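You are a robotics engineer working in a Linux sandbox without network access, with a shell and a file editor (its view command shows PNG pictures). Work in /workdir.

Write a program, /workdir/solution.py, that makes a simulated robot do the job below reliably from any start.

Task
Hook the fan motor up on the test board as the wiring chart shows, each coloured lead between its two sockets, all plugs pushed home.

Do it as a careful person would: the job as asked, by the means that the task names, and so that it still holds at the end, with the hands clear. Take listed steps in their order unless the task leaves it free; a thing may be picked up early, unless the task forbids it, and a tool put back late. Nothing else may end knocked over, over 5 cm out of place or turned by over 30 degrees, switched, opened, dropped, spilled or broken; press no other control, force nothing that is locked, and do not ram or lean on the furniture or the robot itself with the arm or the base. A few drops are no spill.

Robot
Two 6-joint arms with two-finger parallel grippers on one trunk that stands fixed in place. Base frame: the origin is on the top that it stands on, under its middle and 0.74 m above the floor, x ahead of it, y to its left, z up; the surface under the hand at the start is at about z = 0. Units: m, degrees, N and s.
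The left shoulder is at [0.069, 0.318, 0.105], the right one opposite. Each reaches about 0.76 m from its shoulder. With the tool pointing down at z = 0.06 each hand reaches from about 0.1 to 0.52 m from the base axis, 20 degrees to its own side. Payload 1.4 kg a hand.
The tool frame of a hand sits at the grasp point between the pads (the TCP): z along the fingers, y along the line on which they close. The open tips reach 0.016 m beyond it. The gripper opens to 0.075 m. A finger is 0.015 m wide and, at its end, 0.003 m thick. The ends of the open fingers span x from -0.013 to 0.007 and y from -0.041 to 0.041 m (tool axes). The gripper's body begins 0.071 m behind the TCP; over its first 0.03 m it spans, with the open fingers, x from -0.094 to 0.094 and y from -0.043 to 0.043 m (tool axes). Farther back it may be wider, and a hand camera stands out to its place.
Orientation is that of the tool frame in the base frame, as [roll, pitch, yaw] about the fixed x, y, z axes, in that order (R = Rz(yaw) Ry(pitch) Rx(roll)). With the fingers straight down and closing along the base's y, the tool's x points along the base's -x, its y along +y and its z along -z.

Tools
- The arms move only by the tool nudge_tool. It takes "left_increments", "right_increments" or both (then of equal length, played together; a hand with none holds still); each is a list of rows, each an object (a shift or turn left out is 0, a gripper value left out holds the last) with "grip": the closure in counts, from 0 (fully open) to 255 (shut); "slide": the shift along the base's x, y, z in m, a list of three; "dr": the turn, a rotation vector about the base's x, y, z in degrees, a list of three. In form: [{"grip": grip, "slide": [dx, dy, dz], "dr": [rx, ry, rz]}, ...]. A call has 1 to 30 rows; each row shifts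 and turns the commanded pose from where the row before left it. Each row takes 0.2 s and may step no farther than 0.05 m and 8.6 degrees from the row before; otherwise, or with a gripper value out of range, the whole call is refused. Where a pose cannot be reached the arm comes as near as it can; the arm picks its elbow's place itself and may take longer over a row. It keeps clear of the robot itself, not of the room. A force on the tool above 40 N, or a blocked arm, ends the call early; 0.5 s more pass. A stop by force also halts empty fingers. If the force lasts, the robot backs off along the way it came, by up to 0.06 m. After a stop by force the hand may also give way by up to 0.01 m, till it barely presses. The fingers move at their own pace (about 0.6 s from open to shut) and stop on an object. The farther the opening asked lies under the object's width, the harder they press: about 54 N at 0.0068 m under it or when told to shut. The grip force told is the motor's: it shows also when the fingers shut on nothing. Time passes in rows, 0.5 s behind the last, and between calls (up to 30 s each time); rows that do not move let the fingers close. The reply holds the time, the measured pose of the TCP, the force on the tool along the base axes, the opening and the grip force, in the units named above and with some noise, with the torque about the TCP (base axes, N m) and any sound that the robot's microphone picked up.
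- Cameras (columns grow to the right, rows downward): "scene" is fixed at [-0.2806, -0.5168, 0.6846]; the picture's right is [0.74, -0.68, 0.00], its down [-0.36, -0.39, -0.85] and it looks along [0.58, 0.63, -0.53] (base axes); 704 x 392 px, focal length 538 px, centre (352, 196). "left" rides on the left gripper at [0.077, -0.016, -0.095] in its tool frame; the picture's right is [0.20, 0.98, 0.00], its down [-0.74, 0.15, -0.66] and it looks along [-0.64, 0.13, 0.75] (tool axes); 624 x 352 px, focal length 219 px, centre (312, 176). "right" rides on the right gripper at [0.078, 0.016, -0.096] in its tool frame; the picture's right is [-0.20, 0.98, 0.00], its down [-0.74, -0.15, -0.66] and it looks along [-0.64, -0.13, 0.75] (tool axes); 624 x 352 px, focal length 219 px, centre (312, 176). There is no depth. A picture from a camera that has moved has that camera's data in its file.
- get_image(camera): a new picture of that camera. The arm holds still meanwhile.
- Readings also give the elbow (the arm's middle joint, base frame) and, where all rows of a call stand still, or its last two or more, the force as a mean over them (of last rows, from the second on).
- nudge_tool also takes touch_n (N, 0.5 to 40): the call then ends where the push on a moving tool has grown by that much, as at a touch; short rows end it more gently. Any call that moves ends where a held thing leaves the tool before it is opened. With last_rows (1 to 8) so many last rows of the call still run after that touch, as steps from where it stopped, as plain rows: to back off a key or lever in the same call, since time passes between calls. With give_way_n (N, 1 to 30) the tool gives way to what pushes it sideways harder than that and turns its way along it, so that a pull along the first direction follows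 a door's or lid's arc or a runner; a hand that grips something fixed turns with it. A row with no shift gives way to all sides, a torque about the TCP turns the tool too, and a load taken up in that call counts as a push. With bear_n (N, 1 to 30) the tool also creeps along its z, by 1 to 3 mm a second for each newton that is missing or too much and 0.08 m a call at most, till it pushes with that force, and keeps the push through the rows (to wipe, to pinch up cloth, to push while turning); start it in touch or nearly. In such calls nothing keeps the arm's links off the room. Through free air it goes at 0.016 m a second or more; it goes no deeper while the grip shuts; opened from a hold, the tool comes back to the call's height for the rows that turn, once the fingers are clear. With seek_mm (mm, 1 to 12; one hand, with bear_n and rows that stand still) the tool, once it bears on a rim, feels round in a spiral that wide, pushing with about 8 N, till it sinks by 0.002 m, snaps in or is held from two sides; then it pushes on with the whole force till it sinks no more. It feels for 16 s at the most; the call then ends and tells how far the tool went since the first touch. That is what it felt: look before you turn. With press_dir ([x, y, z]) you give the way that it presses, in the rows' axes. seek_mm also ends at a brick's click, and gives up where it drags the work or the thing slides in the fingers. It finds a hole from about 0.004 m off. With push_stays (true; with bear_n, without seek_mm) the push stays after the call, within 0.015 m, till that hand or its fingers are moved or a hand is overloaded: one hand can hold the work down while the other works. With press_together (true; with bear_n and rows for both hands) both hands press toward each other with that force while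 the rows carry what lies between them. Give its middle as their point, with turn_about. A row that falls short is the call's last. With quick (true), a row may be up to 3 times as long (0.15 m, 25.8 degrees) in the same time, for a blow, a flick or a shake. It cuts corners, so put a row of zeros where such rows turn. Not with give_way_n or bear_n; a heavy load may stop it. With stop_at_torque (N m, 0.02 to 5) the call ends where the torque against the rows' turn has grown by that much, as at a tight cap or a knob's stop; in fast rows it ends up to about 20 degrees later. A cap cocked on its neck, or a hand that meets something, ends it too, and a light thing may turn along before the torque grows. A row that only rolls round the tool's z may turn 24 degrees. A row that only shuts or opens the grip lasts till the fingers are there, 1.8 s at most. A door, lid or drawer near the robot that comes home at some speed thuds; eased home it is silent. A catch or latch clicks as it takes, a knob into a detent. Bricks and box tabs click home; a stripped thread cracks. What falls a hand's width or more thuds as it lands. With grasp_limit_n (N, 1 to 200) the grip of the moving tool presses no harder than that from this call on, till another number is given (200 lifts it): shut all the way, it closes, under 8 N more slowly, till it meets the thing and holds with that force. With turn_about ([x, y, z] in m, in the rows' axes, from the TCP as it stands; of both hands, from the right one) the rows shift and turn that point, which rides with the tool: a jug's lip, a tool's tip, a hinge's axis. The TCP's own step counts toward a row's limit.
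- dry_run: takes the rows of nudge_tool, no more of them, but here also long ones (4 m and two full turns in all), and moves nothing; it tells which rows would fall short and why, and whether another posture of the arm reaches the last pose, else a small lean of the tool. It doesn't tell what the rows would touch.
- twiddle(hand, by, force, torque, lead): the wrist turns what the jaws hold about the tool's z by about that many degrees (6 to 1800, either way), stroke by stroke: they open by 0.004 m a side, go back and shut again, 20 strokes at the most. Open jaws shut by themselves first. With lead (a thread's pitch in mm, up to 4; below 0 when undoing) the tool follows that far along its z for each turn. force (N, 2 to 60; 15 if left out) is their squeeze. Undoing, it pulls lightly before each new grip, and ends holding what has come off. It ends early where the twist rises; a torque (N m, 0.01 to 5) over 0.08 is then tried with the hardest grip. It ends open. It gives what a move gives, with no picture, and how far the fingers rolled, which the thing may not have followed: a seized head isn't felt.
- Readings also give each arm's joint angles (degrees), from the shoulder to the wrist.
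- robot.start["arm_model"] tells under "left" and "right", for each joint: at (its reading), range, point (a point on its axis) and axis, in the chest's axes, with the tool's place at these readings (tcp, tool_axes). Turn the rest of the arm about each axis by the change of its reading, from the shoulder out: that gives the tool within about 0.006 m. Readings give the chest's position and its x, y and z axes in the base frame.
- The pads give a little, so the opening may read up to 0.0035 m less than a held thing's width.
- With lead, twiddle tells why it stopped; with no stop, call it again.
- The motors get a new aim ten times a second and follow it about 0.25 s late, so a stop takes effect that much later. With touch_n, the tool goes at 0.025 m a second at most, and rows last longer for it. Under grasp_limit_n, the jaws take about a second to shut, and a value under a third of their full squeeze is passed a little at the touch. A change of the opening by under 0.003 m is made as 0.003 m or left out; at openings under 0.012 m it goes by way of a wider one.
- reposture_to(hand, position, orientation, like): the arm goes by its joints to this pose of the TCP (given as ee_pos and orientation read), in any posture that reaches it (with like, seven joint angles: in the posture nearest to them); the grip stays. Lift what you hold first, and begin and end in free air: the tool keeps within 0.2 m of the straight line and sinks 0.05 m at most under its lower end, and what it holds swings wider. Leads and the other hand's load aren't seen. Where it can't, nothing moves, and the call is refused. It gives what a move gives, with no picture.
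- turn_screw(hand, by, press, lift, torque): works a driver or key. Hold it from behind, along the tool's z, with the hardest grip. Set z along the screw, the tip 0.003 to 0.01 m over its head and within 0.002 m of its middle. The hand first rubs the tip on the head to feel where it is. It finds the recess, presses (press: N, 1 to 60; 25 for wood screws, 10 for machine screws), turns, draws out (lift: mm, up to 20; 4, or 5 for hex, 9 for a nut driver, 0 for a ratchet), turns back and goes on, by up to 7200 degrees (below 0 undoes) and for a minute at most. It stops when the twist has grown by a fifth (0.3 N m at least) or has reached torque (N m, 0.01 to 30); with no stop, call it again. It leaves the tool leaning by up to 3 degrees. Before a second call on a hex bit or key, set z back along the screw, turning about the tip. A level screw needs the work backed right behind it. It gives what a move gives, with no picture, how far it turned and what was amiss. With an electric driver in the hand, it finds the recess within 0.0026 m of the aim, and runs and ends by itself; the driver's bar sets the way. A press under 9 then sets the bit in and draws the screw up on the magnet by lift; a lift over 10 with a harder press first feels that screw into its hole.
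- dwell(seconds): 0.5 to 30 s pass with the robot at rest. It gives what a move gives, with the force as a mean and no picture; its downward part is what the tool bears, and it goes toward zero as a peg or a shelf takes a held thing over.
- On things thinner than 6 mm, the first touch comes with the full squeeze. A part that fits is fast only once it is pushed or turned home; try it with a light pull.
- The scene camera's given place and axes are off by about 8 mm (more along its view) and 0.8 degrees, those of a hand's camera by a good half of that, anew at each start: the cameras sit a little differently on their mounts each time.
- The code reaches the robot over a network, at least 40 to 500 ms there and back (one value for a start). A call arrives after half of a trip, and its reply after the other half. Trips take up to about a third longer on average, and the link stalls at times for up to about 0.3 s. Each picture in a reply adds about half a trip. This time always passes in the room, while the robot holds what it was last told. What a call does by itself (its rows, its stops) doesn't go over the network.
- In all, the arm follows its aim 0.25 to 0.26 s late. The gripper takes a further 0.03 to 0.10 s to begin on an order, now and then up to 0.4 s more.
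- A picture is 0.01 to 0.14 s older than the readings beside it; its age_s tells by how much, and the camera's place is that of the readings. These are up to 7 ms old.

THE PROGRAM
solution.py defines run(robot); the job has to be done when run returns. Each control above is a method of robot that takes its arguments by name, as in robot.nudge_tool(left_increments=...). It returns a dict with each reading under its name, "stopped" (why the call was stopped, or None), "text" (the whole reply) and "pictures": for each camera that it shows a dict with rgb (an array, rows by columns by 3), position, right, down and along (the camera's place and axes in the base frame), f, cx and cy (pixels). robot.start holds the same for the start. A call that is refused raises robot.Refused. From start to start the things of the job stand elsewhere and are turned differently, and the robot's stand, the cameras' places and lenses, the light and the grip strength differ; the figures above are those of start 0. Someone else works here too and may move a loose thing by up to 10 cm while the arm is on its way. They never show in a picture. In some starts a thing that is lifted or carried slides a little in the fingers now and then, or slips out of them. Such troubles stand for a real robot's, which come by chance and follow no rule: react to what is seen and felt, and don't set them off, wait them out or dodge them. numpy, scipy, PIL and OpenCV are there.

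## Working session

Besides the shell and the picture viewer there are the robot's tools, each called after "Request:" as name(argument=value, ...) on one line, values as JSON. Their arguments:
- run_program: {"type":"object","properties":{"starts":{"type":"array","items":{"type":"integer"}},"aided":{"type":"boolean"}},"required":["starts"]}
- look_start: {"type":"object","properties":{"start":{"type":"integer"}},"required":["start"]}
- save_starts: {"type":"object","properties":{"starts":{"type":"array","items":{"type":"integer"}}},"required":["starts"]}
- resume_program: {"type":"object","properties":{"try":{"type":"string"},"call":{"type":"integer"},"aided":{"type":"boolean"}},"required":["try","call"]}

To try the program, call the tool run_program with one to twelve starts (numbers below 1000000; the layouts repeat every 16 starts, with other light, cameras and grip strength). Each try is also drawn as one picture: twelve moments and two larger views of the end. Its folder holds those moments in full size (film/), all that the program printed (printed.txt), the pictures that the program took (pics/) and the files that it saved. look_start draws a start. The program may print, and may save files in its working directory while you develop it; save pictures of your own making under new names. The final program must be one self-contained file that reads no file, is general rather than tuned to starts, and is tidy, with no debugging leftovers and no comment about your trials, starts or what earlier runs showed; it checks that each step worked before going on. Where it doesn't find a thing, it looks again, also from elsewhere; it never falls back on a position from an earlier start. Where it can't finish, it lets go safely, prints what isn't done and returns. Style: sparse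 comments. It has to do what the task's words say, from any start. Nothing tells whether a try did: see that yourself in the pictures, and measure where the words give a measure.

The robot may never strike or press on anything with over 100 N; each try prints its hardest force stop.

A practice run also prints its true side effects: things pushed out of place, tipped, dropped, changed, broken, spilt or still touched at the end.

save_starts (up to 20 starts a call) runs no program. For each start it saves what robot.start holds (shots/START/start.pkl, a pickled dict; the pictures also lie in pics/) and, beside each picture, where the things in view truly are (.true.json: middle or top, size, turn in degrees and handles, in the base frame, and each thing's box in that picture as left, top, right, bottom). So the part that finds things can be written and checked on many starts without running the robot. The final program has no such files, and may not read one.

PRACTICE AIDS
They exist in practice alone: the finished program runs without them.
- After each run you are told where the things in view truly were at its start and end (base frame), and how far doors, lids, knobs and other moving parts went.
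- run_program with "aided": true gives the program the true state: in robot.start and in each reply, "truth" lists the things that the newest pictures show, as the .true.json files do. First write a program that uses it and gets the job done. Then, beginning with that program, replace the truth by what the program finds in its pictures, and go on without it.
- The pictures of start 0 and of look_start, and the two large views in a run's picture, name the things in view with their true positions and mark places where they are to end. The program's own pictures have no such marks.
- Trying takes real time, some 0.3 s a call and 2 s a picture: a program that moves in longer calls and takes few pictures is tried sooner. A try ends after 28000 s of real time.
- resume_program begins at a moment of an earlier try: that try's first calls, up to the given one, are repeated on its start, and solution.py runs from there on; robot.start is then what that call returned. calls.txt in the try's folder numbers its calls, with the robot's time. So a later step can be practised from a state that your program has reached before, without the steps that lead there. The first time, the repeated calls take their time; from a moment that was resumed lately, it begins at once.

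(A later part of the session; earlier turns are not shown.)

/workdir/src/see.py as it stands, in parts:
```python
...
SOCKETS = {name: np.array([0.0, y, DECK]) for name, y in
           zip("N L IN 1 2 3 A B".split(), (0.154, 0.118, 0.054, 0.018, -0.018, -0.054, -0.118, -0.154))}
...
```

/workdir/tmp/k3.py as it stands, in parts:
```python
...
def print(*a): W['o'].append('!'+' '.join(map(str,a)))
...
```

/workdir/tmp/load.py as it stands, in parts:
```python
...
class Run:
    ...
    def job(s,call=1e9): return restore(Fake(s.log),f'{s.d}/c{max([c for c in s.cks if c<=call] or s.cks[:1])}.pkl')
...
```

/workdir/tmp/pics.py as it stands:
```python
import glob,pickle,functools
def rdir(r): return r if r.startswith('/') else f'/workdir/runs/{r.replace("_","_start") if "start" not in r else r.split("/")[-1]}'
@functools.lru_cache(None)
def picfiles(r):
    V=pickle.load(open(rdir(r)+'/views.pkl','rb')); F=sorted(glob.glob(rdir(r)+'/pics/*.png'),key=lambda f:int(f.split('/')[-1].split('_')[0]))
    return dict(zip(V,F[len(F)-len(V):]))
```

```bash
cd /workdir && cat src/see.py src/plugs.py src/devtools.py
```

```text
DECK = 0.046
SOCKETS = {name: np.array([0.0, y, DECK]) for name, y in
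           zip("N L IN 1 2 3 A B".split(), (0.154, 0.118, 0.054, 0.018, -0.018, -0.054, -0.118, -0.154))}
SOCKETS.update({name: np.array([0.118, 0.084 - 0.036 * i, DECK])
                for i, name in enumerate("COM LOW MID HI RUN AUX".split())})
WIRING = {"blue": ("N", "COM"), "brown": ("L", "IN"), "white": ("1", "LOW"), "yellow": ("2", "MID"),
          "red": ("3", "HI"), "black": ("A", "RUN"), "purple": ("B", "AUX")}  # as on the chart
MATES = {a: b for ends in WIRING.values() for a, b in (ends, ends[::-1])}
SOCKET_XYZ = np.array(list(SOCKETS.values()))
SOCKET_TINT = np.array([-0.15] * 2 + [0.0] * 4 + [-0.9] * 2 + [0.33] * 6)


def blur(image, sigma):
    return cv2.GaussianBlur(image, (0, 0), sigma)


class View:
    """A picture with the best known pose of its camera."""

    def __init__(self, picture, position=None, axes=None):
        self.rgb = picture["rgb"]
        self.f, self.centre = picture["f"], np.array([picture["cx"], picture["cy"]])
        given = Rotation.from_matrix(np.c_[picture["right"], picture["down"], picture["along"]]).as_matrix()
        self.position = np.array(picture["position"], float) if position is None else position
        self.axes = given if axes is None else axes
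        self.log = np.log(self.rgb.astype(np.float32) + 8)

    def project(self, points, position=None, axes=None):
        d = (points - (self.position if position is None else position)) @ (self.axes if axes is None else axes)
        return self.centre + self.f * d[..., :2] / np.maximum(d[..., 2:], 1e-3)

    def ray(self, uv):
        uv = np.asarray(uv, float)
        return np.concatenate([(uv - self.centre) / self.f, np.ones_like(uv[..., :1])], -1) @ self.axes.T

    def on_plane(self, uv, z):
        d = self.ray(uv)
        return self.position + d * (z - self.position[2]) / d[..., 2:]

    def shows(self, points, margin=2):
        uv = self.project(points)
        return ((uv > margin) & (uv < np.array(self.rgb.shape[1::-1]) - margin)).all(-1)

    def sample(self, image, points):
        uv = np.clip(self.project(points) - 0.5, -1e3, 1e4).astype(np.float32)
        return cv2.remap(image, uv[..., 0], uv[..., 1], cv2.INTER_LINEAR, borderMode=cv2.BORDER_REPLICATE)


def plane_grid(x0, x1, y0, y1, z, step):
    return np.stack(np.broadcast_arrays(np.arange(x0, x1, step)[:, None], np.arange(y0, y1, step)[None], z), -1)


def ring(inner, outer, angle=0.0, spread=4.0):
    y, x = np.mgrid[-13:14, -13:14]
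    r = np.hypot(x, y)
    k = np.clip(r - inner + 0.5, 0, 1) * np.clip(outer - r + 0.5, 0, 1) * (abs(wrap(np.arctan2(y, x) - angle)) < spread)
    return (k / k.sum()).astype(np.float32)


DISC_SECTORS = [ring(9.8, 11.8, a, 0.5) - ring(4.5, 6.8, a, 0.6) for a in np.arange(8) * math.pi / 4]


def disc_maps(view, grid):
    """On a millimetre grid: how much each spot looks like a socket's dark disc, and the tint round it."""
    flat = view.sample(view.log, grid)
    grey = flat.mean(2)
    sectors = np.sort([cv2.filter2D(grey, -1, k) for k in DISC_SECTORS], 0)
    seen = cv2.erode(view.shows(grid).astype(np.uint8), np.ones((21, 21), np.uint8))
    tint = cv2.filter2D(flat[..., 2] - flat[..., 0], -1, ring(9.8, 11.8))
    return np.minimum(1.5 * sectors[0], sectors[2]) * seen, tint


def find_board(view):
    """The number of sockets that agree, and x, y and yaw of the middle of the near row."""
    grid = plane_grid(0.1, 0.65, -0.6, 0.6, DECK, 0.001)
    score, tint = disc_maps(view, grid)
    layers = {t: cv2.dilate(np.clip(score / 0.3, 0, 1) * (abs(tint - t) < 0.35), np.ones((7, 7), np.uint8))
              for t in set(SOCKET_TINT)}
    best = (0.0, None)
    for yaw in np.radians([0, -2, 2, -4, 4, -7, 7, -10, 10]):
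        cells = np.round(SOCKET_XYZ @ rot([0, 0, yaw]).T * 1000).astype(int)
        votes = sum(np.roll(layers[t], (-i, -j), (0, 1)) for (i, j, _), t in zip(cells, SOCKET_TINT))
        votes = blur(votes, 1.5)
        top = np.unravel_index(votes.argmax(), votes.shape)
        if votes[top] > best[0] + 0.5:
            best = (float(votes[top]), np.r_[grid[top][:2], yaw])
    return best


def find_discs(view, sockets, reach):
    """Rows of pixel position and tint, for the dark discs within reach of these sockets."""
    (x0, y0, _), (x1, y1, _) = sockets.min(0) - reach - 0.015, sockets.max(0) + reach + 0.015
    grid = plane_grid(x0, x1, y0, y1, sockets[0, 2], 0.001)
    score, tint = disc_maps(view, grid)
    turn = np.arange(24) * math.pi / 12
    spokes, radii = np.c_[np.cos(turn), np.sin(turn), 0 * turn], np.arange(0.0052, 0.0115, 0.0003)
    basis = np.c_[np.ones(24), spokes[:, :2], np.cos(2 * turn), np.sin(2 * turn)]
    grey, found = np.exp(view.log.mean(2)), []
    for i, j in np.argwhere((score == cv2.dilate(score, np.ones((15, 15), np.uint8))) & (score > 0.2)):
        spot = grid[i, j].copy()
        for _ in range(2):
            edge = np.maximum(np.diff(view.sample(grey, spot + spokes[:, None] * radii[:, None])), 0) ** 3 + 1e-9
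            rim = edge @ (radii[1:] - 0.00015) / edge.sum(1)
            fit = np.linalg.lstsq(basis, rim, rcond=None)[0]
            spot[:2] += fit[1:3]
        if np.std(rim - basis @ fit) < 0.0004:
            found.append([*view.project(spot), tint[i, j]])
    return np.array(found).reshape(-1, 3)


def match_sockets(view, sockets, shift, turn):
    """Which sockets the picture shows, and where; the camera may be off by this shift and turn."""
    reach = min(0.06, 3 * shift + 0.6 * turn)
    discs = find_discs(view, sockets, reach)
    if not len(discs):
        return np.zeros(0, int), np.zeros((0, 2))
    sigma = np.array([shift] * 3 + [turn] * 3)
    barred = 1e3 * ((abs(discs[:, 2:] - SOCKET_TINT) > 0.35) | ((sockets - view.position) @ view.axes[:, 2] < 0.02))
    apart = np.linalg.norm(view.on_plane(discs[:, :2], sockets[0, 2])[:, None] - sockets, axis=2)

    def predict(x):
        return view.project(sockets, view.position + x[:3], rot(x[3:]) @ view.axes)

    best = (0.0, [])
    for seed in np.argwhere((apart < reach) & (barred == 0)):
        pairs, x = [tuple(seed)], np.zeros(6)
        if pairs[0] in best[1]:
            continue
        for _ in range(5):
            uv = predict(x)
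            J = np.stack([(predict(x + 1e-5 * e) - uv) / 1e-5 for e in np.eye(6)], -1)
            d, s = np.array(pairs).T
            A, r = J[s].reshape(-1, 6) / 0.6, (discs[d, :2] - uv[s]).ravel() / 0.6
            cov = np.linalg.inv(A.T @ A + np.diag(sigma ** -2.0))
            x = x + cov @ (A.T @ r - x / sigma ** 2)
            miss = discs[:, None, :2] - predict(x)
            weight = np.linalg.inv(J @ cov @ J.transpose(0, 2, 1) + np.eye(2))
            m = np.einsum("dsi,sij,dsj->ds", miss, weight, miss) + barred
            pairs = [(i, j) for i, j in enumerate(m.argmin(1)) if m[i, j] < 10 and m[:, j].argmin() == i] or pairs
        score = sum(8 - m[i, j] / 2 for i, j in pairs) - ((x / sigma) ** 2).sum() / 2
        if score > best[0]:
            best = (score, pairs)
    d, s = np.array(best[1], int).reshape(-1, 2).T
    return s, discs[d, :2]


# Mean and spread of lightness, log red/green and log green/blue, measured against the table top.
PLASTICS = {"blue": [[-0.43, -0.58, -0.86], [0.35, 0.12, 0.14]], "brown": [[-0.71, 0.27, 0.1], [0.3, 0.045, 0.08]],
            "white": [[0.3, -0.14, -0.24], [0.3, 0.035, 0.06]], "yellow": [[-0.22, 0.03, 1.1], [0.35, 0.06, 0.25]],
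            "red": [[-0.67, 0.98, -0.15], [0.35, 0.2, 0.09]], "black": [[-1.15, -0.12, -0.23], [0.3, 0.04, 0.08]],
            "purple": [[-0.38, 0.29, -0.98], [0.35, 0.08, 0.17]]}
SURFACES = np.array([[[0, 0, 0], [0.35, 0.035, 0.07]], [[-0.66, 0.07, 0.01], [0.45, 0.04, 0.09]],
                     [[0.29, -0.11, -0.16], [0.3, 0.03, 0.05]], [[0.14, -0.15, -0.26], [0.3, 0.03, 0.05]],
                     [[0.11, -0.04, 0.28], [0.35, 0.03, 0.08]], [[0.04, -0.28, -0.34], [0.35, 0.04, 0.06]]])
CONTRAST = {"black": 0.8, "brown": 0.9}  # shadows blur the outline of dark plugs
RADIUS, PIN, HOLD = 0.0065, 0.017, 0.033
RANGE = 0.35
# Points of a plug's outline: distance from the tip, from the axis, outward normal along and across, and weight.
OUTLINE = np.array([[s, side * t, ns, side * nt, w] for side in (-1, 1) for s, t, ns, nt, w in
                    [(s, RADIUS, 0, 1, 1) for s in (0.02, 0.025, 0.03, 0.035, 0.041)]
                    + [(PIN, 0.0039, -1, 0, 1), (PIN, 0.005, -0.9, 0.3, 1), (0.047, 0.0053, 0.3, 0.95, 1),
                       (0.052, 0.0038, 0.3, 0.95, 1), (0.06, 0.002, 0, 1, 0.7), (0.067, 0.002, 0, 1, 0.5)]])


class Plug:
    """A plug's place: the tip of its pin, and the way that it points."""

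    def __init__(self, tip, axis, score=0.0):
        self.tip, self.axis, self.score = tip, axis, score

    def at(self, distance):
        return self.tip - distance * self.axis

    def near(self, other, gap=0.012):
        return norm(self.at(HOLD) - other.at(HOLD)) < gap


def climb(score, start, spread, rng, rounds=8):
    """Cross-entropy search for the best score near `start`."""
    mean, cov = np.array(start, float), np.diag(np.square(spread))
    for _ in range(rounds):
        x = rng.multivariate_normal(mean, cov, 160, method="cholesky")
        elite = x[np.argsort(-score(x))[:20]]
        mean, cov = elite.mean(0), 0.25 * cov + 0.9 * np.cov(elite.T)
    return mean, float(score(mean[None])[0])


class Scene:
    """A hand camera's picture, sorted by colour with the help of what is known to stand in it."""

    def __init__(self, cell, arm, view):
        self.cell, self.view, self.odds, self.shares = cell, view, {}, {}
        h, w = view.rgb.shape[:2]
        rays = view.ray(np.stack(np.meshgrid(np.arange(2, w, 4), np.arange(2, h, 4)), -1))
        boxes = np.r_[[[-0.03 - cell.board[0], -0.6, -1, 0.43, 0.6, 0]], cell.boxes].reshape(-1, 2, 3)
        t = (boxes - cell.local(view.position)) / (rays @ rot([0, 0, cell.board[2]]) + 1e-9)[..., None, None, :]
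        near = t.min(-2).max(-1)
        near = np.where((near > 0) & (near < t.max(-2).min(-1)), near, 9.0)
        self.depth, surface = near.min(-1), np.where(near.min(-1) < 9, near.argmin(-1), len(boxes))
        self.hidden = cv2.resize((surface >= len(SURFACES)).astype(np.uint8), (w, h), interpolation=cv2.INTER_NEAREST)
        self.hide_robot(arm)
        tone = view.log @ np.array([[1 / 3, 1, 0], [1 / 3, -1, 1], [1 / 3, 0, -1]], np.float32)
        known = self.hidden[2::4, 2::4] == 0
        light = tone[2::4, 2::4][known] - SURFACES[surface[known], 0]
        self.tone = tone - (np.median(light, 0) if len(light) > 50 else 0).astype(np.float32)

    def hide_robot(self, arm):
        view, w = self.view, self.view.opening / 2
        finger = np.array([[x, w + y, z] for y0, y1, z, xs in ((-0.0005, 0.0035, 0.016, (0.007, -0.007)),
                                                               (-0.0005, 0.032, -0.066, (0.008, -0.094)))
                           for x in xs for y in (y0, y1)] + [[0.008, w + 0.029, -0.048]])
        palm = np.array([[x, y, z] for x in (-0.094, 0.008) for y in (-0.05, 0.05) for z in (-0.066, -0.09)])
        p, R = view.tool
        for part in (finger, finger * [1, -1, 1], palm):
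            cv2.fillConvexPoly(self.hidden, cv2.convexHull(view.project(p + part @ R.T).astype(np.int32)), 1)
        other = self.cell.other(arm)
        centres, radii = self.cell.spheres(other, other.q, other.opening)
        feet = [a.chain.base + [0, y, 0] for a in self.cell.arms for y in (-0.065, 0, 0.065)] + [np.zeros(3)]
        self.hide(np.r_[centres, feet], np.r_[radii + 0.015, [0.05] * 7])

    def hide(self, centres, radii):
        ball = unit(np.random.default_rng(0).normal(size=(40, 3)))
        for centre, radius in zip(centres, radii):
            if (centre - self.view.position) @ self.view.axes[:, 2] > radius + 0.01:
                outline = cv2.convexHull(self.view.project(centre + radius * ball).astype(np.int32))
                cv2.fillConvexPoly(self.hidden, outline, 1)

    def share(self, colour):
        """For each pixel, how much of it shows this plastic."""
        if not self.odds:
            kinds = {**PLASTICS, **{k: SURFACES[k] for k in (0, 1, 4, 5)}}
            tone = blur(self.tone, 0.6)
            odds = {k: (1 + np.square((tone - mean) / spread).sum(-1) / 5) ** -4 / spread.prod()
                    for k, (mean, spread) in zip(kinds, np.array(list(kinds.values()), np.float32))}
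            total = sum(odds.values())
            self.odds = {k: odds[k] / total for k in PLASTICS}
        if colour not in self.shares:
            rgb = self.view.rgb.astype(np.float32)
            sure = cv2.morphologyEx((self.odds[colour] > 0.5).astype(np.float32), cv2.MORPH_OPEN, np.ones((3, 3)))
            own, ground = (blur(rgb * mask[..., None], 4) / (blur(mask, 4)[..., None] + 1e-4)
                           for mask in (sure, 1 - cv2.dilate(sure, np.ones((5, 5)))))
            mix = ((rgb - ground) * (own - ground)).sum(-1) / (np.square(own - ground).sum(-1) + 200)
            stray = np.square(rgb - ground - mix[..., None] * (own - ground)).sum(-1) / (np.square(rgb).sum(-1) + 3000)
            mix = np.clip(2 * mix - 0.5, 0, 1) * np.minimum(100 * blur(sure, 4), 1) * np.exp(-stray / 0.006)
            self.shares[colour] = blur(np.maximum(mix, self.odds[colour]), 0.7)
        return self.shares[colour]

    def masked(self, colour):
        image = np.where(self.hidden, np.float32(np.nan), self.share(colour))
        image[[0, -1]] = image[:, [0, -1]] = np.nan
        return image

    def match(self, image, tip, axis, width=1.0):
        """How well the picture shows plugs at these places, from 0 to 1."""
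        ray = tip - 0.03 * axis - self.view.position
        side = unit(np.cross(axis, ray))
        back = np.cross(side, unit(ray))
        s, t, ns, nt, weight = OUTLINE.T
        bulge = abs((unit(ray) * axis).sum(-1, keepdims=True)) * np.sqrt(RADIUS ** 2 - t ** 2) * (ns < 0)
        edge = tip[:, None] - s[:, None] * axis[:, None] + t[:, None] * side[:, None] - bulge[..., None] * back[:, None]
        width = width * np.maximum(1.3 * norm(ray) / self.view.f, 0.0014)[:, None, None]
        step = width * (ns[:, None] * back[:, None] + nt[:, None] * side[:, None])
        inner, outer = self.view.sample(image, edge - step), self.view.sample(image, edge + step)
        return np.nan_to_num(inner - outer) @ weight / weight.sum()

    def covers(self, points):
        """Whether the picture would show a plug there."""
        ray = points - self.view.position
        free = 1 - cv2.dilate(self.hidden, np.ones((15, 15), np.uint8))
        return (self.view.shows(points, 12) & (norm(ray) < RANGE - 0.03) & (-unit(ray)[:, 2] > 0.4)
                & (self.view.sample(free, points[None])[0] > 0))

    def spots(self, colour):
        """Places where this plastic shows as a patch as wide as a plug."""
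        solid = ((self.share(colour) > 0.4) & (self.hidden == 0)).astype(np.uint8)
        depth = cv2.resize(self.depth, solid.shape[::-1], interpolation=cv2.INTER_NEAREST)
        pixels = blur(cv2.distanceTransform(solid, cv2.DIST_L2, 5), 1.0)
        width, found = pixels * depth / self.view.f, []
        peaks = (pixels == cv2.dilate(pixels, np.ones((9, 9)))) & (pixels > 2) & (width > 0.0035) & (width < 0.016)
        for v, u in sorted(np.argwhere(peaks), key=lambda at: abs(width[tuple(at)] - RADIUS)):
            ray = self.view.ray([u + 0.5, v + 0.5])
            spot = self.view.position + ray * (depth[v, u] - RADIUS / max(-ray[2], 0.3))
            if -unit(ray)[2] > 0.35 and norm(spot - self.view.position) < RANGE and all(norm(spot - other) > 0.02 for other in found):
                found.append(spot)
        return found[:8]


def fit_plug(scenes, colour, spot):
    """The plug that best explains the pictures near this place; one that rests on something is preferred."""
    cell, images = scenes[0].cell, [scene.masked(colour) for scene in scenes]

    def shape(x):
        axis = np.cos(x[:, 4:]) * level(x[:, 3]) + np.sin(x[:, 4:]) * UP
        return x[:, :3] + 0.03 * axis, axis

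    def score(x, width=1.0):
        tip, axis = shape(x)
        gap = (cell.room(tip[:, None] - [[0], [PIN], [0.043]] * axis[:, None]) - [0.002, RADIUS, RADIUS]).min(1)
        return (np.mean([scene.match(image, tip, axis, width=width) for scene, image in zip(scenes, images)], 0)
                - 0.03 * np.log1p((gap / 0.0015) ** 2) - 0.03 * np.log1p((x[:, 4] / 0.07) ** 2))

    yaw, along, across = (a.ravel() for a in np.meshgrid(np.arange(24) * math.pi / 12, np.arange(-3, 4), [-1, 0, 1]))
    seeds = np.c_[spot + 0.004 * along[:, None] * level(yaw) + 0.003 * across[:, None] * level(yaw + 1.57), yaw, 0 * yaw]
    rough = score(seeds, 1.8)
    seeds = seeds[[rough.argmax(), np.argmax(rough - (np.cos(yaw - yaw[rough.argmax()]) > -0.5))]]
    x, best = max((climb(score, seed, [0.003, 0.003, 0.002, 0.15, 0.08], cell.rng) for seed in seeds), key=lambda r: r[1])
    return Plug(*(part[0] for part in shape(x[None])), best / CONTRAST.get(colour, 1))


def find_plugs(scene, colour):
    found = []
    for plug in sorted((fit_plug([scene], colour, spot) for spot in scene.spots(colour)), key=lambda plug: -plug.score):
        if plug.score > 0.35 and not any(plug.near(other) for other in found):
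            found.append(plug)
    return found


import pickle, os, time, sys, copy, traceback
np.set_printoptions(precision=4, suppress=True, linewidth=200)
cv2.setNumThreads(1)
def TR(az,lean,tilt=0): return tool_axes(math.radians(az),math.radians(lean),math.radians(tilt))
class Rec:
    def __init__(s,robot,base=0): s.r=robot; s.start=robot.start; s.Refused=robot.Refused; s.log=[('start',None,robot.start)]; s.last=robot.start; s.base=base
    def __getattr__(s,name):
        if name.startswith('__'): raise AttributeError(name)
        def f(**kw):
            out=getattr(s.r,name)(**kw); o=dict(out); o['pictures']={k:{a:b for a,b in p.items() if a!='rgb'} for k,p in out.get('pictures',{}).items()}; s.log.append((name,kw,o))
            if 'left_ee_pos' in out: s.last=out
            return out
        return f
LINES=[]; VIEWS={}; CTX={}; EVENTS=[]
def callno(): return len(CTX['rec'].log)-1+CTX['rec'].base
def say(*a): LINES.append(' '.join(str(x) for x in a))
def mm(v): return np.round(np.asarray(v)*1000,1)
def who(n=2): return '/'.join(f.name for f in traceback.extract_stack()[-n-3:-n] if f.name not in('wrapped','run','wire'))
def event(kind,**kw): EVENTS.append(dict(kw,kind=kind,call=callno(),t=CTX['rec'].last['time_s'],colour=CTX.get('colour'),name=CTX.get('name')))
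View.__getstate__=lambda s:{k:x for k,x in s.__dict__.items() if k not in('rgb','log')}
_look=Arm.look
def look(self):
    v=_look(self)
    if 'rec' in CTX:
        cell=CTX['job'].cell; o=cell.other(self); v.call=callno()
        VIEWS[v.call]=dict(v.__getstate__(),side=self.side,who=who(),held=self.held and (self.held.tip.copy(),self.held.axis.copy()),colour=CTX.get('colour'),name=CTX.get('name'),boxes=cell.boxes,other=(o.q,o.opening))
        say(f'#{v.call} look {self.side[0]} {who()}')
    return v
Arm.look=look
_run=Arm.run
def arm_run(self,path,*a,**kw):
    try: _run(self,path,*a,**kw)
    finally:
        if 'rec' in CTX: rep(self,who()+f' n{len(path)}')
Arm.run=arm_run
def rep(arm,tag=''):
    p,R=arm.pose(); g,G=arm.pose(arm.want); out=arm.robot.last; cell=CTX['job'].cell
    extra=[l for l in out['text'].split('\n') if not any(l.startswith(k) for k in ('time_s','left_','right_','chest','left joints allow','right joints allow'))]
    ins=CTX.get('ins'); tip=f' tip{mm(ins.tip())}' if ins and arm.held is not None else ''
    say(f"#{callno()} {out['time_s']} {arm.side[0]} {tag} p{np.round(cell.local(p)*1000).astype(int)} e{mm(p-g)} r{np.round(np.degrees(rotvec(R@G.T)),1)} F{arm.force} op {arm.opening}{tip}",extra or '')
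def spy(owner,name,before=None,after=None):
    f=owner[name] if isinstance(owner,dict) else getattr(owner,name)
    def wrapped(*a,**kw):
        if 'rec' not in CTX: return f(*a,**kw)
        if before: before(*a,**kw)
        try: out=f(*a,**kw)
        except Setback as e:
            if not hasattr(e,'told'): e.told=1; say('SETBACK',name,e); event('setback',where=name,why=str(e))
            raise
        if after: after(out,*a,**kw)
        return out
    owner.__setitem__(name,wrapped) if isinstance(owner,dict) else setattr(owner,name,wrapped)
def pl(p): cell=CTX['job'].cell; return f"{np.round(cell.local(p.at(HOLD))*1000).astype(int)} yaw {np.degrees(bearing(p.axis)):.0f} pitch {np.degrees(np.arcsin(p.axis[2])):.0f} s{p.score:.2f}"
def _connect(job,colour): CTX.update(colour=colour,name=None,ins=None); checkpoint(job,f'c{callno()}'); say('=====',colour,job.vacant(colour),'cpu %.0f'%time.process_time()); event('connect'); finish(CTX['rec'],False)
spy(Job,'connect',_connect)
spy(Job,'fetch',None,lambda out,job,c:(CTX.update(name=out[1]),event('fetched',side=out[0].side,angle=angle_of(out[0].held))))
spy(Job,'put_down',lambda *a:(CTX.update(ins=None),event('put_down')))
spy(Job,'recover')
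spy(Job,'reseat',lambda job,c,name:(CTX.update(colour=c,name=name,ins=None),checkpoint(job,f'c{callno()}'),say('===== FREE',c),event('note',text='FREE')))
spy(Job,'lay_out',lambda job,c,arm,name:CTX.update(name=name,ins=None),lambda o,job,c,arm,name:(say('   LAY',mm(job.cell.local(job.hints[c][0]))),event('note',text='lay%s'%np.round(job.cell.local(job.hints[c][0])[:2]*1000).astype(int))))
spy(Socket,'pull',lambda s:(CTX.update(ins=s),event('note',text='pull')))
spy(Socket,'clear',lambda s,w:event('note',text='SWEEP'))
spy(Socket,'grasp',lambda s:CTX.update(ins=s))
def _plan(w,job,plug,names,arms):
    if 'prospect' not in who(3): say('   plan',pl(plug),'->','none' if len(w)==1 else f'{w[1].side} cost {w[0]:.2f} phi {np.degrees(w[3]):.0f} open {w[4]} to {w[5]}'); CTX['plug']=plug
spy(Job,'plan',None,_plan)
spy(Finder,'look',None,lambda sc,f,arm:say('   known',CTX['colour'],[pl(p) for p in f.known[CTX['colour']][:4]]))
spy(globals(),'take',lambda cell,arm,*a:event('take',plug=pl(CTX['plug'])))
spy(globals(),'pivot',lambda cell,arm,wall:(CTX.update(ins=None),say('   wall',wall),event('pivot',wall=wall,angle=angle_of(arm.held))))
spy(globals(),'gauge',None,lambda o,cell,arm,wall,flat:(say('   GAUGE T',mm(o.tip),'phi %.1f'%np.degrees(angle_of(o))),event('gauge',tip=o.tip.copy(),angle=angle_of(o),wall=wall,side=arm.side)))
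spy(Socket,'face',None,lambda o,s:(say('   FACE %.0f'%np.degrees(s.tried[-1]),'outlet',s.arm.outlet,'mate at %.0f'%np.degrees(bearing(s.mate-s.place))),event('note',text='h%.0f/%.0f'%(np.degrees(s.tried[-1]),np.degrees(bearing(s.mate-s.place))))))
spy(Socket,'approach',lambda s:CTX.update(ins=s),lambda o,s:say('   T',mm(s.arm.held.tip),'phi %.1f'%np.degrees(angle_of(s.arm.held)),'socket corr',mm(s.place-s.cell.place(SOCKETS[CTX['name']]))))
spy(Socket,'wiggle',None,lambda o,s,spot:event('wiggle',tip=s.tip()))
spy(Socket,'enter',None,lambda o,s:event('entered',T=(s.place+s.tip()[2]*UP-s.arm.pose()[0])@s.arm.pose()[1],guess=s.arm.held.tip.copy(),ok=o))
spy(Socket,'land',None,lambda o,s,spot:event('land',spot=spot,tip=s.tip()))
def _seated(o,s,limit):
    p,R=s.arm.pose(); T=(s.place-HOME*UP-p)@R; ax=-UP@R
    say('   SEATED T',mm(T),'phi %.1f side %.1f'%(np.degrees(np.arctan2(ax[0],ax[2])),np.degrees(ax[1]))); event('seated',T=T,axis=ax,side=s.arm.side,guess=s.arm.held.tip.copy(),snap=s.arm.snapped)
spy(Socket,'seat',None,_seated)
def finish(rec,full=True):
    open('say.txt','w').write('\n'.join(LINES)+'\n')
    if full: pickle.dump(rec.log,open('log.pkl','wb')); pickle.dump(VIEWS,open('views.pkl','wb')); pickle.dump(EVENTS,open('events.pkl','wb'))
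class _P(pickle.Pickler):
    def persistent_id(s,o):
        if isinstance(o,Rec) or type(o).__name__ in('Fake','Sim'): return 'robot'
        if isinstance(o,type) and globals().get(o.__name__) is o and o.__module__ not in ('builtins',) and not o.__module__.startswith(('scipy','numpy')): return o.__name__
def checkpoint(job,name):
    with open(name+'.pkl','wb') as f: _P(f).dump(job)
def restore(robot,f):
    class U(pickle.Unpickler):
        def persistent_load(s,k): return robot if k=='robot' else globals()[k]
    return U(open(f,'rb')).load()
def session(robot,body,resume=None):
    rec=Rec(robot,int(resume.split('/c')[-1][:-4]) if resume else 0); job=restore(rec,resume) if resume else Job(rec); CTX.update(rec=rec,job=job)
    import builtins; globals()['print']=lambda *a:say('PRINT',*a)
    try: body(job)
    except Exception: say(traceback.format_exc()); builtins.print('CRASH',traceback.format_exc()[-300:])
    finally:
        checkpoint(job,f'c{callno()}'); finish(rec); builtins.print('seated',len(job.cell.seated),'setbacks',sum(e['kind']=='setback' for e in EVENTS),'cpu %.0f'%time.process_time())
```

```bash
cd /workdir; cat tmp/k3.py; cat tmp/load.py; cat tmp/ev.py; ls; ls runs 2>/dev/null | tail -20
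```

```text
exec(open('/workdir/tmp/load.py').read()); exec(open('/workdir/sim.py').read())
import time, json, glob
W={}
def truth(s,cell):
    th=[]
    for f in glob.glob(f'/workdir/shots/{s}/pics/*.true.json'): th+=json.load(open(f))['things']
    out={c:[] for c in WIRING}
    for t in th:
        if t['name'].endswith('banana plug'):
            c=t['name'].split()[0]; p=np.array(t['centre']); a=level(np.radians(t['yaw']+90)); a*=np.sign(a[1]*(cell.board[1]-p[1]))
            if all(norm(q.at(.0275)-p)>.005 for q in out[c]): out[c].append(Plug(p+.0275*a,a,.9))
    for c,xy in dict(red=(-.08,.21),brown=(.035,.24),black=(.13,.27),white=(.22,.21),blue=(-.12,-.21),purple=(.02,-.25),yellow=(.17,-.28)).items():
        if len(out[c])<2:
            m=cell.place([*xy,RADIUS]); ax=level(np.sign(cell.board[1]-m[1])*math.pi/2)
            out[c]=[Plug(m+[d,0,0],ax,.9) for d in(-.019,.019)]
    return out
def flook(f,arm):
    for c in f.known: f.known[c]=list(W['plugs'][c])
def fsearch(f,c,h,a): flook(f,None); return f.known[c]
Finder.look=flook; Finder.search=fsearch
_take=take
def take(cell,arm,q,angle,opening):
    _take(cell,arm,q,angle,opening); c=W['c']; pt=arm.where(GRIP)
    W['plugs'][c].remove(min(W['plugs'][c],key=lambda p:norm(p.at(HOLD)-pt))); W['o'].append(f"{arm.side[0]}{np.degrees(angle):.0f}")
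def pivot(cell,arm,wall):
    path=pivot_path(cell,arm,arm.held,wall); carry(cell,arm,path[0]); arm.run(list(path[1:])); arm.held=in_hand(LEAN); W['o'].append('w%d'%np.argmin(norm(WALLS-wall)))
Socket.sight=lambda s:None
def land(s,spot): s.arm.run([s.joints(spot)])
Socket.land=land
def enter(s): s.arm.run([s.joints(-HOME*UP)]); W['o'].append('%s h%.0f p%.1f'%(s.name,np.degrees(s.tried[-1]),pinch_costs(s.cell,s.name,s.arm.outlet,s.mate)[np.argmin(abs(HEADINGS-s.tried[-1]))])); return True
Socket.enter=enter
def seat(s,l): s.arm.snapped=True
Socket.seat=seat
_lay=Job.lay_out
def lay(job,c,arm,name):
    old=job.hints[c]; _lay(job,c,arm,name)
    if job.hints[c] is old: W['o'].append('NOLAY'); return
    spot=job.hints[c][0]; ax=unit((spot-job.cell.socket(name))*[1,1,0]); W['plugs'][c]=[Plug(spot+HOLD*ax,ax,.9)]; job.finder.known[c]=[]; W['o'].append('lay%s'%np.round(job.cell.local(spot)[:2]*100).astype(int))
Job.lay_out=lay
_pd=Job.put_down
def pd(job,c,arm):
    held=arm.held; _lg=globals()['let_go']
    def lg(cell,arm):
        p,R=arm.pose(); a=unit((R@held.axis)*[1,1,0]); m=(p+R@held.at(HOLD))*[1,1,0]+RADIUS*UP; W['plugs'][c].append(Plug(m+HOLD*a,a,.9)); W['o'].append('PUT%s'%np.round(cell.local(m)[:2]*100).astype(int)); _lg(cell,arm)
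    globals()['let_go']=lg
    try: _pd(job,c,arm)
    finally: globals()['let_go']=_lg
Job.put_down=pd
_aloft=aloft
def aloft(cell,arm,point,near):
    r=_aloft(cell,arm,point,near)
    if r[0]==np.inf and arm.tether is not None: W['o'].append('LOW')
    return r
P=print
def print(*a): W['o'].append('!'+' '.join(map(str,a)))
for s in map(int,sys.argv[1:]):
    t0=time.time(); sim=Sim(s); job=Job(sim); cell=job.cell; W['o']=[]; cell.locate_board(); job.finder,job.sense=Finder(cell),1 if cell.board[1]>-.03 else -1
    W['plugs']=truth(s,cell); flook(job.finder,None)
    P('==',s,cell.board.round(2),[np.degrees(a.home[:4]).round().astype(int).tolist() for a in cell.arms])
    for c in job.order():
        W['c']=c; W['o']=[]; job.wire(c,6); P(' ',c[:3],' '.join(W['o']),'' if not job.vacant(c) else 'FAILED',flush=True)
    P('  t %.0f calls %d cpu %.0f'%(sim.t,sim.n,time.time()-t0),flush=True)
exec(open('/workdir/dev.py').read()); loadsrc('see','arm','cell','plugs','find','moves','job','devtools'); exec(open('/workdir/tmp/pics.py').read())
class Run:
    def __init__(s,r):
        s.r=r; s.d=rdir(r); s.log=pickle.load(open(s.d+'/log.pkl','rb')); s.V=pickle.load(open(s.d+'/views.pkl','rb')); s.E=pickle.load(open(s.d+'/events.pkl','rb'))
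        s.cks=sorted(int(f.split('/c')[-1][:-4]) for f in glob.glob(s.d+'/c[0-9]*.pkl'))
    def job(s,call=1e9): return restore(Fake(s.log),f'{s.d}/c{max([c for c in s.cks if c<=call] or s.cks[:1])}.pkl')
    def view(s,k):
        v=View.__new__(View); v.__dict__.update(s.V[k]); v.rgb=cv2.imread(picfiles(s.r)[k])[...,::-1].copy(); v.log=np.log(v.rgb.astype(np.float32)+8); return v
    def scene(s,k):
        job=s.job(k); cell=job.cell; v=s.view(k); arm=cell.arms[v.side=='right']; o=cell.other(arm); o.q,o.opening=v.other; cell.boxes=v.boxes
        return Scene(cell,arm,v)
def draw(sc,plugs,im=None):
    im=sc.view.rgb.copy() if im is None else im
    for p in plugs:
        for d,col in ((0,(255,0,0)),(0.017,(0,255,0)),(0.055,(0,0,255))): cv2.circle(im,tuple((sc.view.project(p.at(d))-.5).round().astype(int).tolist()),1,col,-1)
    return im
def true_map(r):
    # maps true base-frame points into the program's frame, by the seated plugs
    cell=r.job().cell; col={n:c for c in WIRING for n in WIRING[c]}; o=[]
    for n,kw,x in r.log[::5]:
        for t in x.get('truth',[]):
            if t['name'].endswith('plug') and abs(t['centre'][2]-.057)<.0006 and min(t['tilt'],180-t['tilt'])<2:
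                nm=min(WIRING[t['name'].split()[0]],key=lambda n:norm(cell.place(SOCKETS[n])-t['centre'])); o.append(np.array(t['centre'])-SOCKETS[nm])
    o=np.median(o,0)*[1,1,0]
    return lambda p:cell.place(np.array(p)-o)
import sys,glob,pickle,numpy as np
for d in sorted(glob.glob(f'/workdir/runs/{sys.argv[1]}*')):
    E=pickle.load(open(d+'/events.pkl','rb')); print('##',d.split('/')[-1]); line=''; bad=False; col=None
    def flush():
        if line and (bad or len(sys.argv)>2): print(line)
    for e in E:
        k=e['kind']
        if k=='connect': flush(); line=f"{e['call']} {e['colour'][:3]}"; bad=False; n=0
        elif k=='take': line+=' '+e['plug'].replace('yaw ','y').replace('pitch ','p').replace('  ',' ').replace('  ',' ').replace('[ ','[')
        elif k=='fetched': line+=f" {e['side'][0]}{np.degrees(e['angle']):.0f}>{e['name']}"
        elif k=='gauge': line+=f" g{np.degrees(e['angle']):.0f}"
        elif k=='land': n+=1
        elif k=='entered': line+=f" L{n-1}{'' if e['ok'] else 'x'}"; bad|=n>4; n=0
        elif k=='seated': line+=' OK' if e['snap'] else ' ok-nosnap'; bad|=not e['snap']
        elif k=='put_down': line+=' put'
        elif k=='setback': line+=f" !{e['call']} {e['why'].replace('the ','')[:60]}"; bad=True
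        elif k=='note': line+=' '+e['text']
    flush()
__pycache__
dev.py
exp
lst.py
mg.py
mk.sh
mont.py
old
pics
runs
sh.py
shots
sim.py
solution.py
src
start0
tmp
025_start105
025_start106
025_start108
025_start110
025_start111
025_start113
025_start99
026_start8
027_start114
027_start115
027_start116
027_start117
027_start118
027_start119
027_start120
027_start121
027_start122
027_start123
027_start126
027_start129
```

View /workdir/start0/pics/000_scene.png

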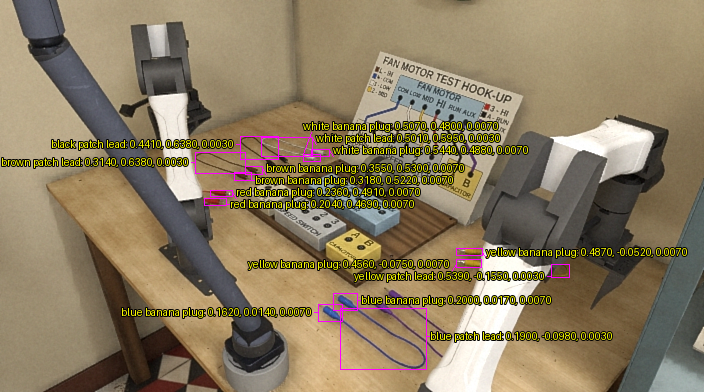

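```bash
cd /workdir && cat > tmp/e1.py <<'E'
exec(open('/workdir/tmp/load.py').read())
import collections
C=collections.Counter()
for d in sorted(glob.glob('/workdir/runs/%s_*'%sys.argv[1])):
    r=Run(sys.argv[1]+'_'+d.split('start')[-1]); j=r.job()
    sb=[e for e in r.E if e['kind']=='setback']
    for e in sb: C[re.sub(r'blue|brown|white|yellow|red|black|purple|left|right|socket \w+|[\d.]+','_',e['why'])[:70]]+=1
    print(r.r,'y%.2f'%j.cell.board[1],'missing',sorted(SOCKETS.keys()-j.cell.seated),'setbacks',len(sb),'calls',len(r.log),'t',[x['time_s'] for n,k,x in r.log if 'time_s' in x][-1])
for k,v in C.most_common(): print(v,k)
E
python3 tmp/e1.py 027; cat sim.py; cat dev.py
```

```text
027_114 y0.23 missing ['HI'] setbacks 16 calls 759 t 1796.0
027_115 y-0.18 missing ['A', 'AUX', 'B', 'MID', 'RUN'] setbacks 33 calls 743 t 1775.8
027_116 y-0.08 missing ['IN', 'RUN'] setbacks 21 calls 951 t 2631.6
027_117 y0.23 missing ['2', 'HI', 'MID'] setbacks 20 calls 890 t 1949.6
027_118 y-0.17 missing [] setbacks 5 calls 643 t 1464.3
027_119 y-0.07 missing ['COM', 'HI'] setbacks 19 calls 928 t 2118.9
027_120 y0.03 missing [] setbacks 11 calls 830 t 2056.1
027_121 y0.22 missing ['MID'] setbacks 13 calls 714 t 1790.6
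027_122 y0.02 missing [] setbacks 5 calls 659 t 1490.1
027_123 y0.03 missing ['RUN'] setbacks 12 calls 906 t 2140.7
027_126 y-0.08 missing [] setbacks 10 calls 923 t 2102.4
027_129 y0.18 missing ['LOW'] setbacks 23 calls 961 t 2280.7
27 the _ arm stopped: stopped in row _ (_ hand): the force on the tool pa
26 the _ arm stopped: out of reach
26 no loose _ plug in sight
23 the plug did not come up_ in the fingers
22 the fingers did not shut on a plug
20 the _ arm stopped: stopped in row _ (_ hand): the held thing _ the too
14 _ is out of reach
14 no way to take the _ plug
11 the _ plug is not where it was
3 the _ plug did not get into _
1 the plug slipped off the pads
1 the plug has shifted in the fingers
# kinematic stand-in for the robot (dev only)
import copy
class Sim:
    Refused=type('Refused',(Exception,),{})
    def __init__(s,start):
        s.start=pickle.load(open(f'/workdir/shots/{start}/start.pkl','rb')); s.t=0; s.n=0
        s.pose={k:(np.array(s.start[k+'_ee_pos']),Rotation.from_euler('xyz',s.start[k+'_orientation'],degrees=True).as_matrix()) for k in('left','right')}
        s.pose0=dict(s.pose); s.op={'left':.075,'right':.075}; s.trace=[]
    def nudge_tool(s,**kw):
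        for k in s.pose:
            rows=kw.get(k+'_increments',[]); assert len(rows)<=30
            for r in rows:
                p,R=s.pose[k]; assert np.linalg.norm(r.get('slide',[0]))<=.05 and np.linalg.norm(r.get('dr',[0]))<=8.6
                s.pose[k]=p+r.get('slide',0),rot(np.radians(r.get('dr',[0,0,0])))@R; s.t+=.2; s.trace.append((k,*s.pose[k]))
                if 'grip' in r: s.op[k]=max(.012,.075*(1-r['grip']/255))
        s.t+=.8; s.n+=1; out={k:v for k,v in s.start.items() if k not in('pictures','arm_model')}; out['time_s']=round(s.t,1); out['text']=''; out['stopped']=None
        for k,(p,R) in s.pose.items(): out[k+'_ee_pos']=p; out[k+'_orientation']=Rotation.from_matrix(R).as_euler('xyz',degrees=True); out[k+'_opening']=s.op[k]
        return out
    def get_image(s,camera):
        s.t+=.3; pic=dict(s.start['pictures'][camera])
        if camera!='scene':
            (p0,R0),(p,R)=s.pose0[camera],s.pose[camera]; M=R@R0.T
            pic['position']=p+M@(np.array(pic['position'])-p0)
            for k in('right','down','along'): pic[k]=M@np.array(pic[k])
        return {'pictures':{camera:pic}}
import pickle, json, glob, os, sys
exec(open('/workdir/src/kin.py').read())
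np.set_printoptions(precision=4,suppress=True,linewidth=160)
def loadpic(f):
    f=f[:-4] if f.endswith('.png') else f
    d=json.load(open(f+'.json')); d={k:(np.array(v) if isinstance(v,list) else v) for k,v in d.items()}
    d['rgb']=cv2.imread(f+'.png')[...,::-1].copy(); return d
def proj(p,X):
    d=np.asarray(X)-p['position']; z=d@p['along']
    return np.stack([p['cx']+p['f']*(d@p['right'])/z,p['cy']+p['f']*(d@p['down'])/z],-1)
def rect(p,z,x0,x1,y0,y1,res):
    xs=np.arange(x1,x0,-res); ys=np.arange(y1,y0,-res)
    X=np.stack(np.broadcast_arrays(xs[:,None],ys[None,:],z),-1)
    uv=(proj(p,X)-0.5).astype(np.float32)
    uv[(X-p['position'])@p['along']<0.01]=-10
    return cv2.remap(p['rgb'],uv[...,0],uv[...,1],cv2.INTER_CUBIC)
def save(f,im): cv2.imwrite(f,np.ascontiguousarray(im[...,::-1]))
def grid(ims,cols):
    ims=list(ims)
    while len(ims)%cols: ims.append(ims[0]*0)
    return np.vstack([np.hstack(ims[i:i+cols]) for i in range(0,len(ims),cols)])
def loadsrc(*names):
    for n in names: exec(open(f'/workdir/src/{n}.py').read(),globals())
class Fake:
    Refused=Exception
    def __init__(s,log): s.start=log[0][2]; s.log=log
def viewof(arm,pic):
    arm.robot=type('R',(),{'get_image':lambda s,camera:{'pictures':{camera:pic}}})()
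    return arm.look()
```

```bash
cd /workdir && cat tmp/d7.py; python3 tmp/d7.py 027 | head -70
```

```text
import sys,glob,pickle,numpy as np,collections
for run in sys.argv[1:]:
    rows=[]
    for d in sorted(glob.glob(f'/workdir/runs/{run}*')):
        E=pickle.load(open(d+'/events.pkl','rb')); seated=collections.Counter()
        for i,e in enumerate(E):
            if e['kind']=='connect': start=i
            if e['kind']=='seated' and e['snap']: seated[e['colour']]=1
            if e['kind']=='pivot':
                nxt=[x for x in E[i+1:i+3] if x['kind']=='setback' and x['where']=='pivot']
                res='ok' if not nxt else 'left' if 'held thing' in nxt[0]['why'] or 'slipped' in nxt[0]['why'] else 'tilt' if 'upright' in nxt[0]['why'] else 'other'
                side=[x for x in E[start:i] if x['kind']=='fetched'][-1]['side'][0]
                rows.append((res,round(np.degrees(e['angle'])),(round(e['wall'][0]*1000),abs(round(e['wall'][1]*1000))),seated[e['colour']],d[-3:]+side))
    for k,n in ((1,'phi'),(2,'wall'),(3,'second'),(4,'arm')):
        print(run,n,' '.join(f"{v}:{sum(r[k]==v and r[0]=='ok' for r in rows)}/{sum(r[k]==v and r[0]=='left' for r in rows)}/{sum(r[k]==v and r[0]=='tilt' for r in rows)}".replace(' ','') for v in sorted({r[k] for r in rows})))
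027 phi -63:8/1/3 -57:0/0/1 -51:29/2/3 -45:9/0/5 51:4/0/0 57:56/1/3 63:8/3/3 69:22/5/2 75:30/7/3 81:5/0/0
027 wall (-40,36):25/1/9 (-40,136):7/2/1 (-22,174):21/1/2 (14,174):16/0/3 (32,138):36/7/2 (32,156):66/8/6
027 second 0:86/7/4 1:85/12/19
027 arm 114l:14/1/2 114r:1/0/0 115l:1/0/0 115r:8/2/1 116l:3/0/0 116r:9/2/9 117l:11/4/1 117r:1/0/0 118l:1/0/0 118r:13/1/2 119l:5/1/0 119r:11/3/1 120l:12/2/1 120r:7/0/2 121l:12/0/0 121r:2/0/0 122l:8/0/0 122r:7/0/0 123l:10/2/0 123r:7/0/1 126l:3/0/1 126r:12/0/0 129l:12/1/2 129r:1/0/0
```

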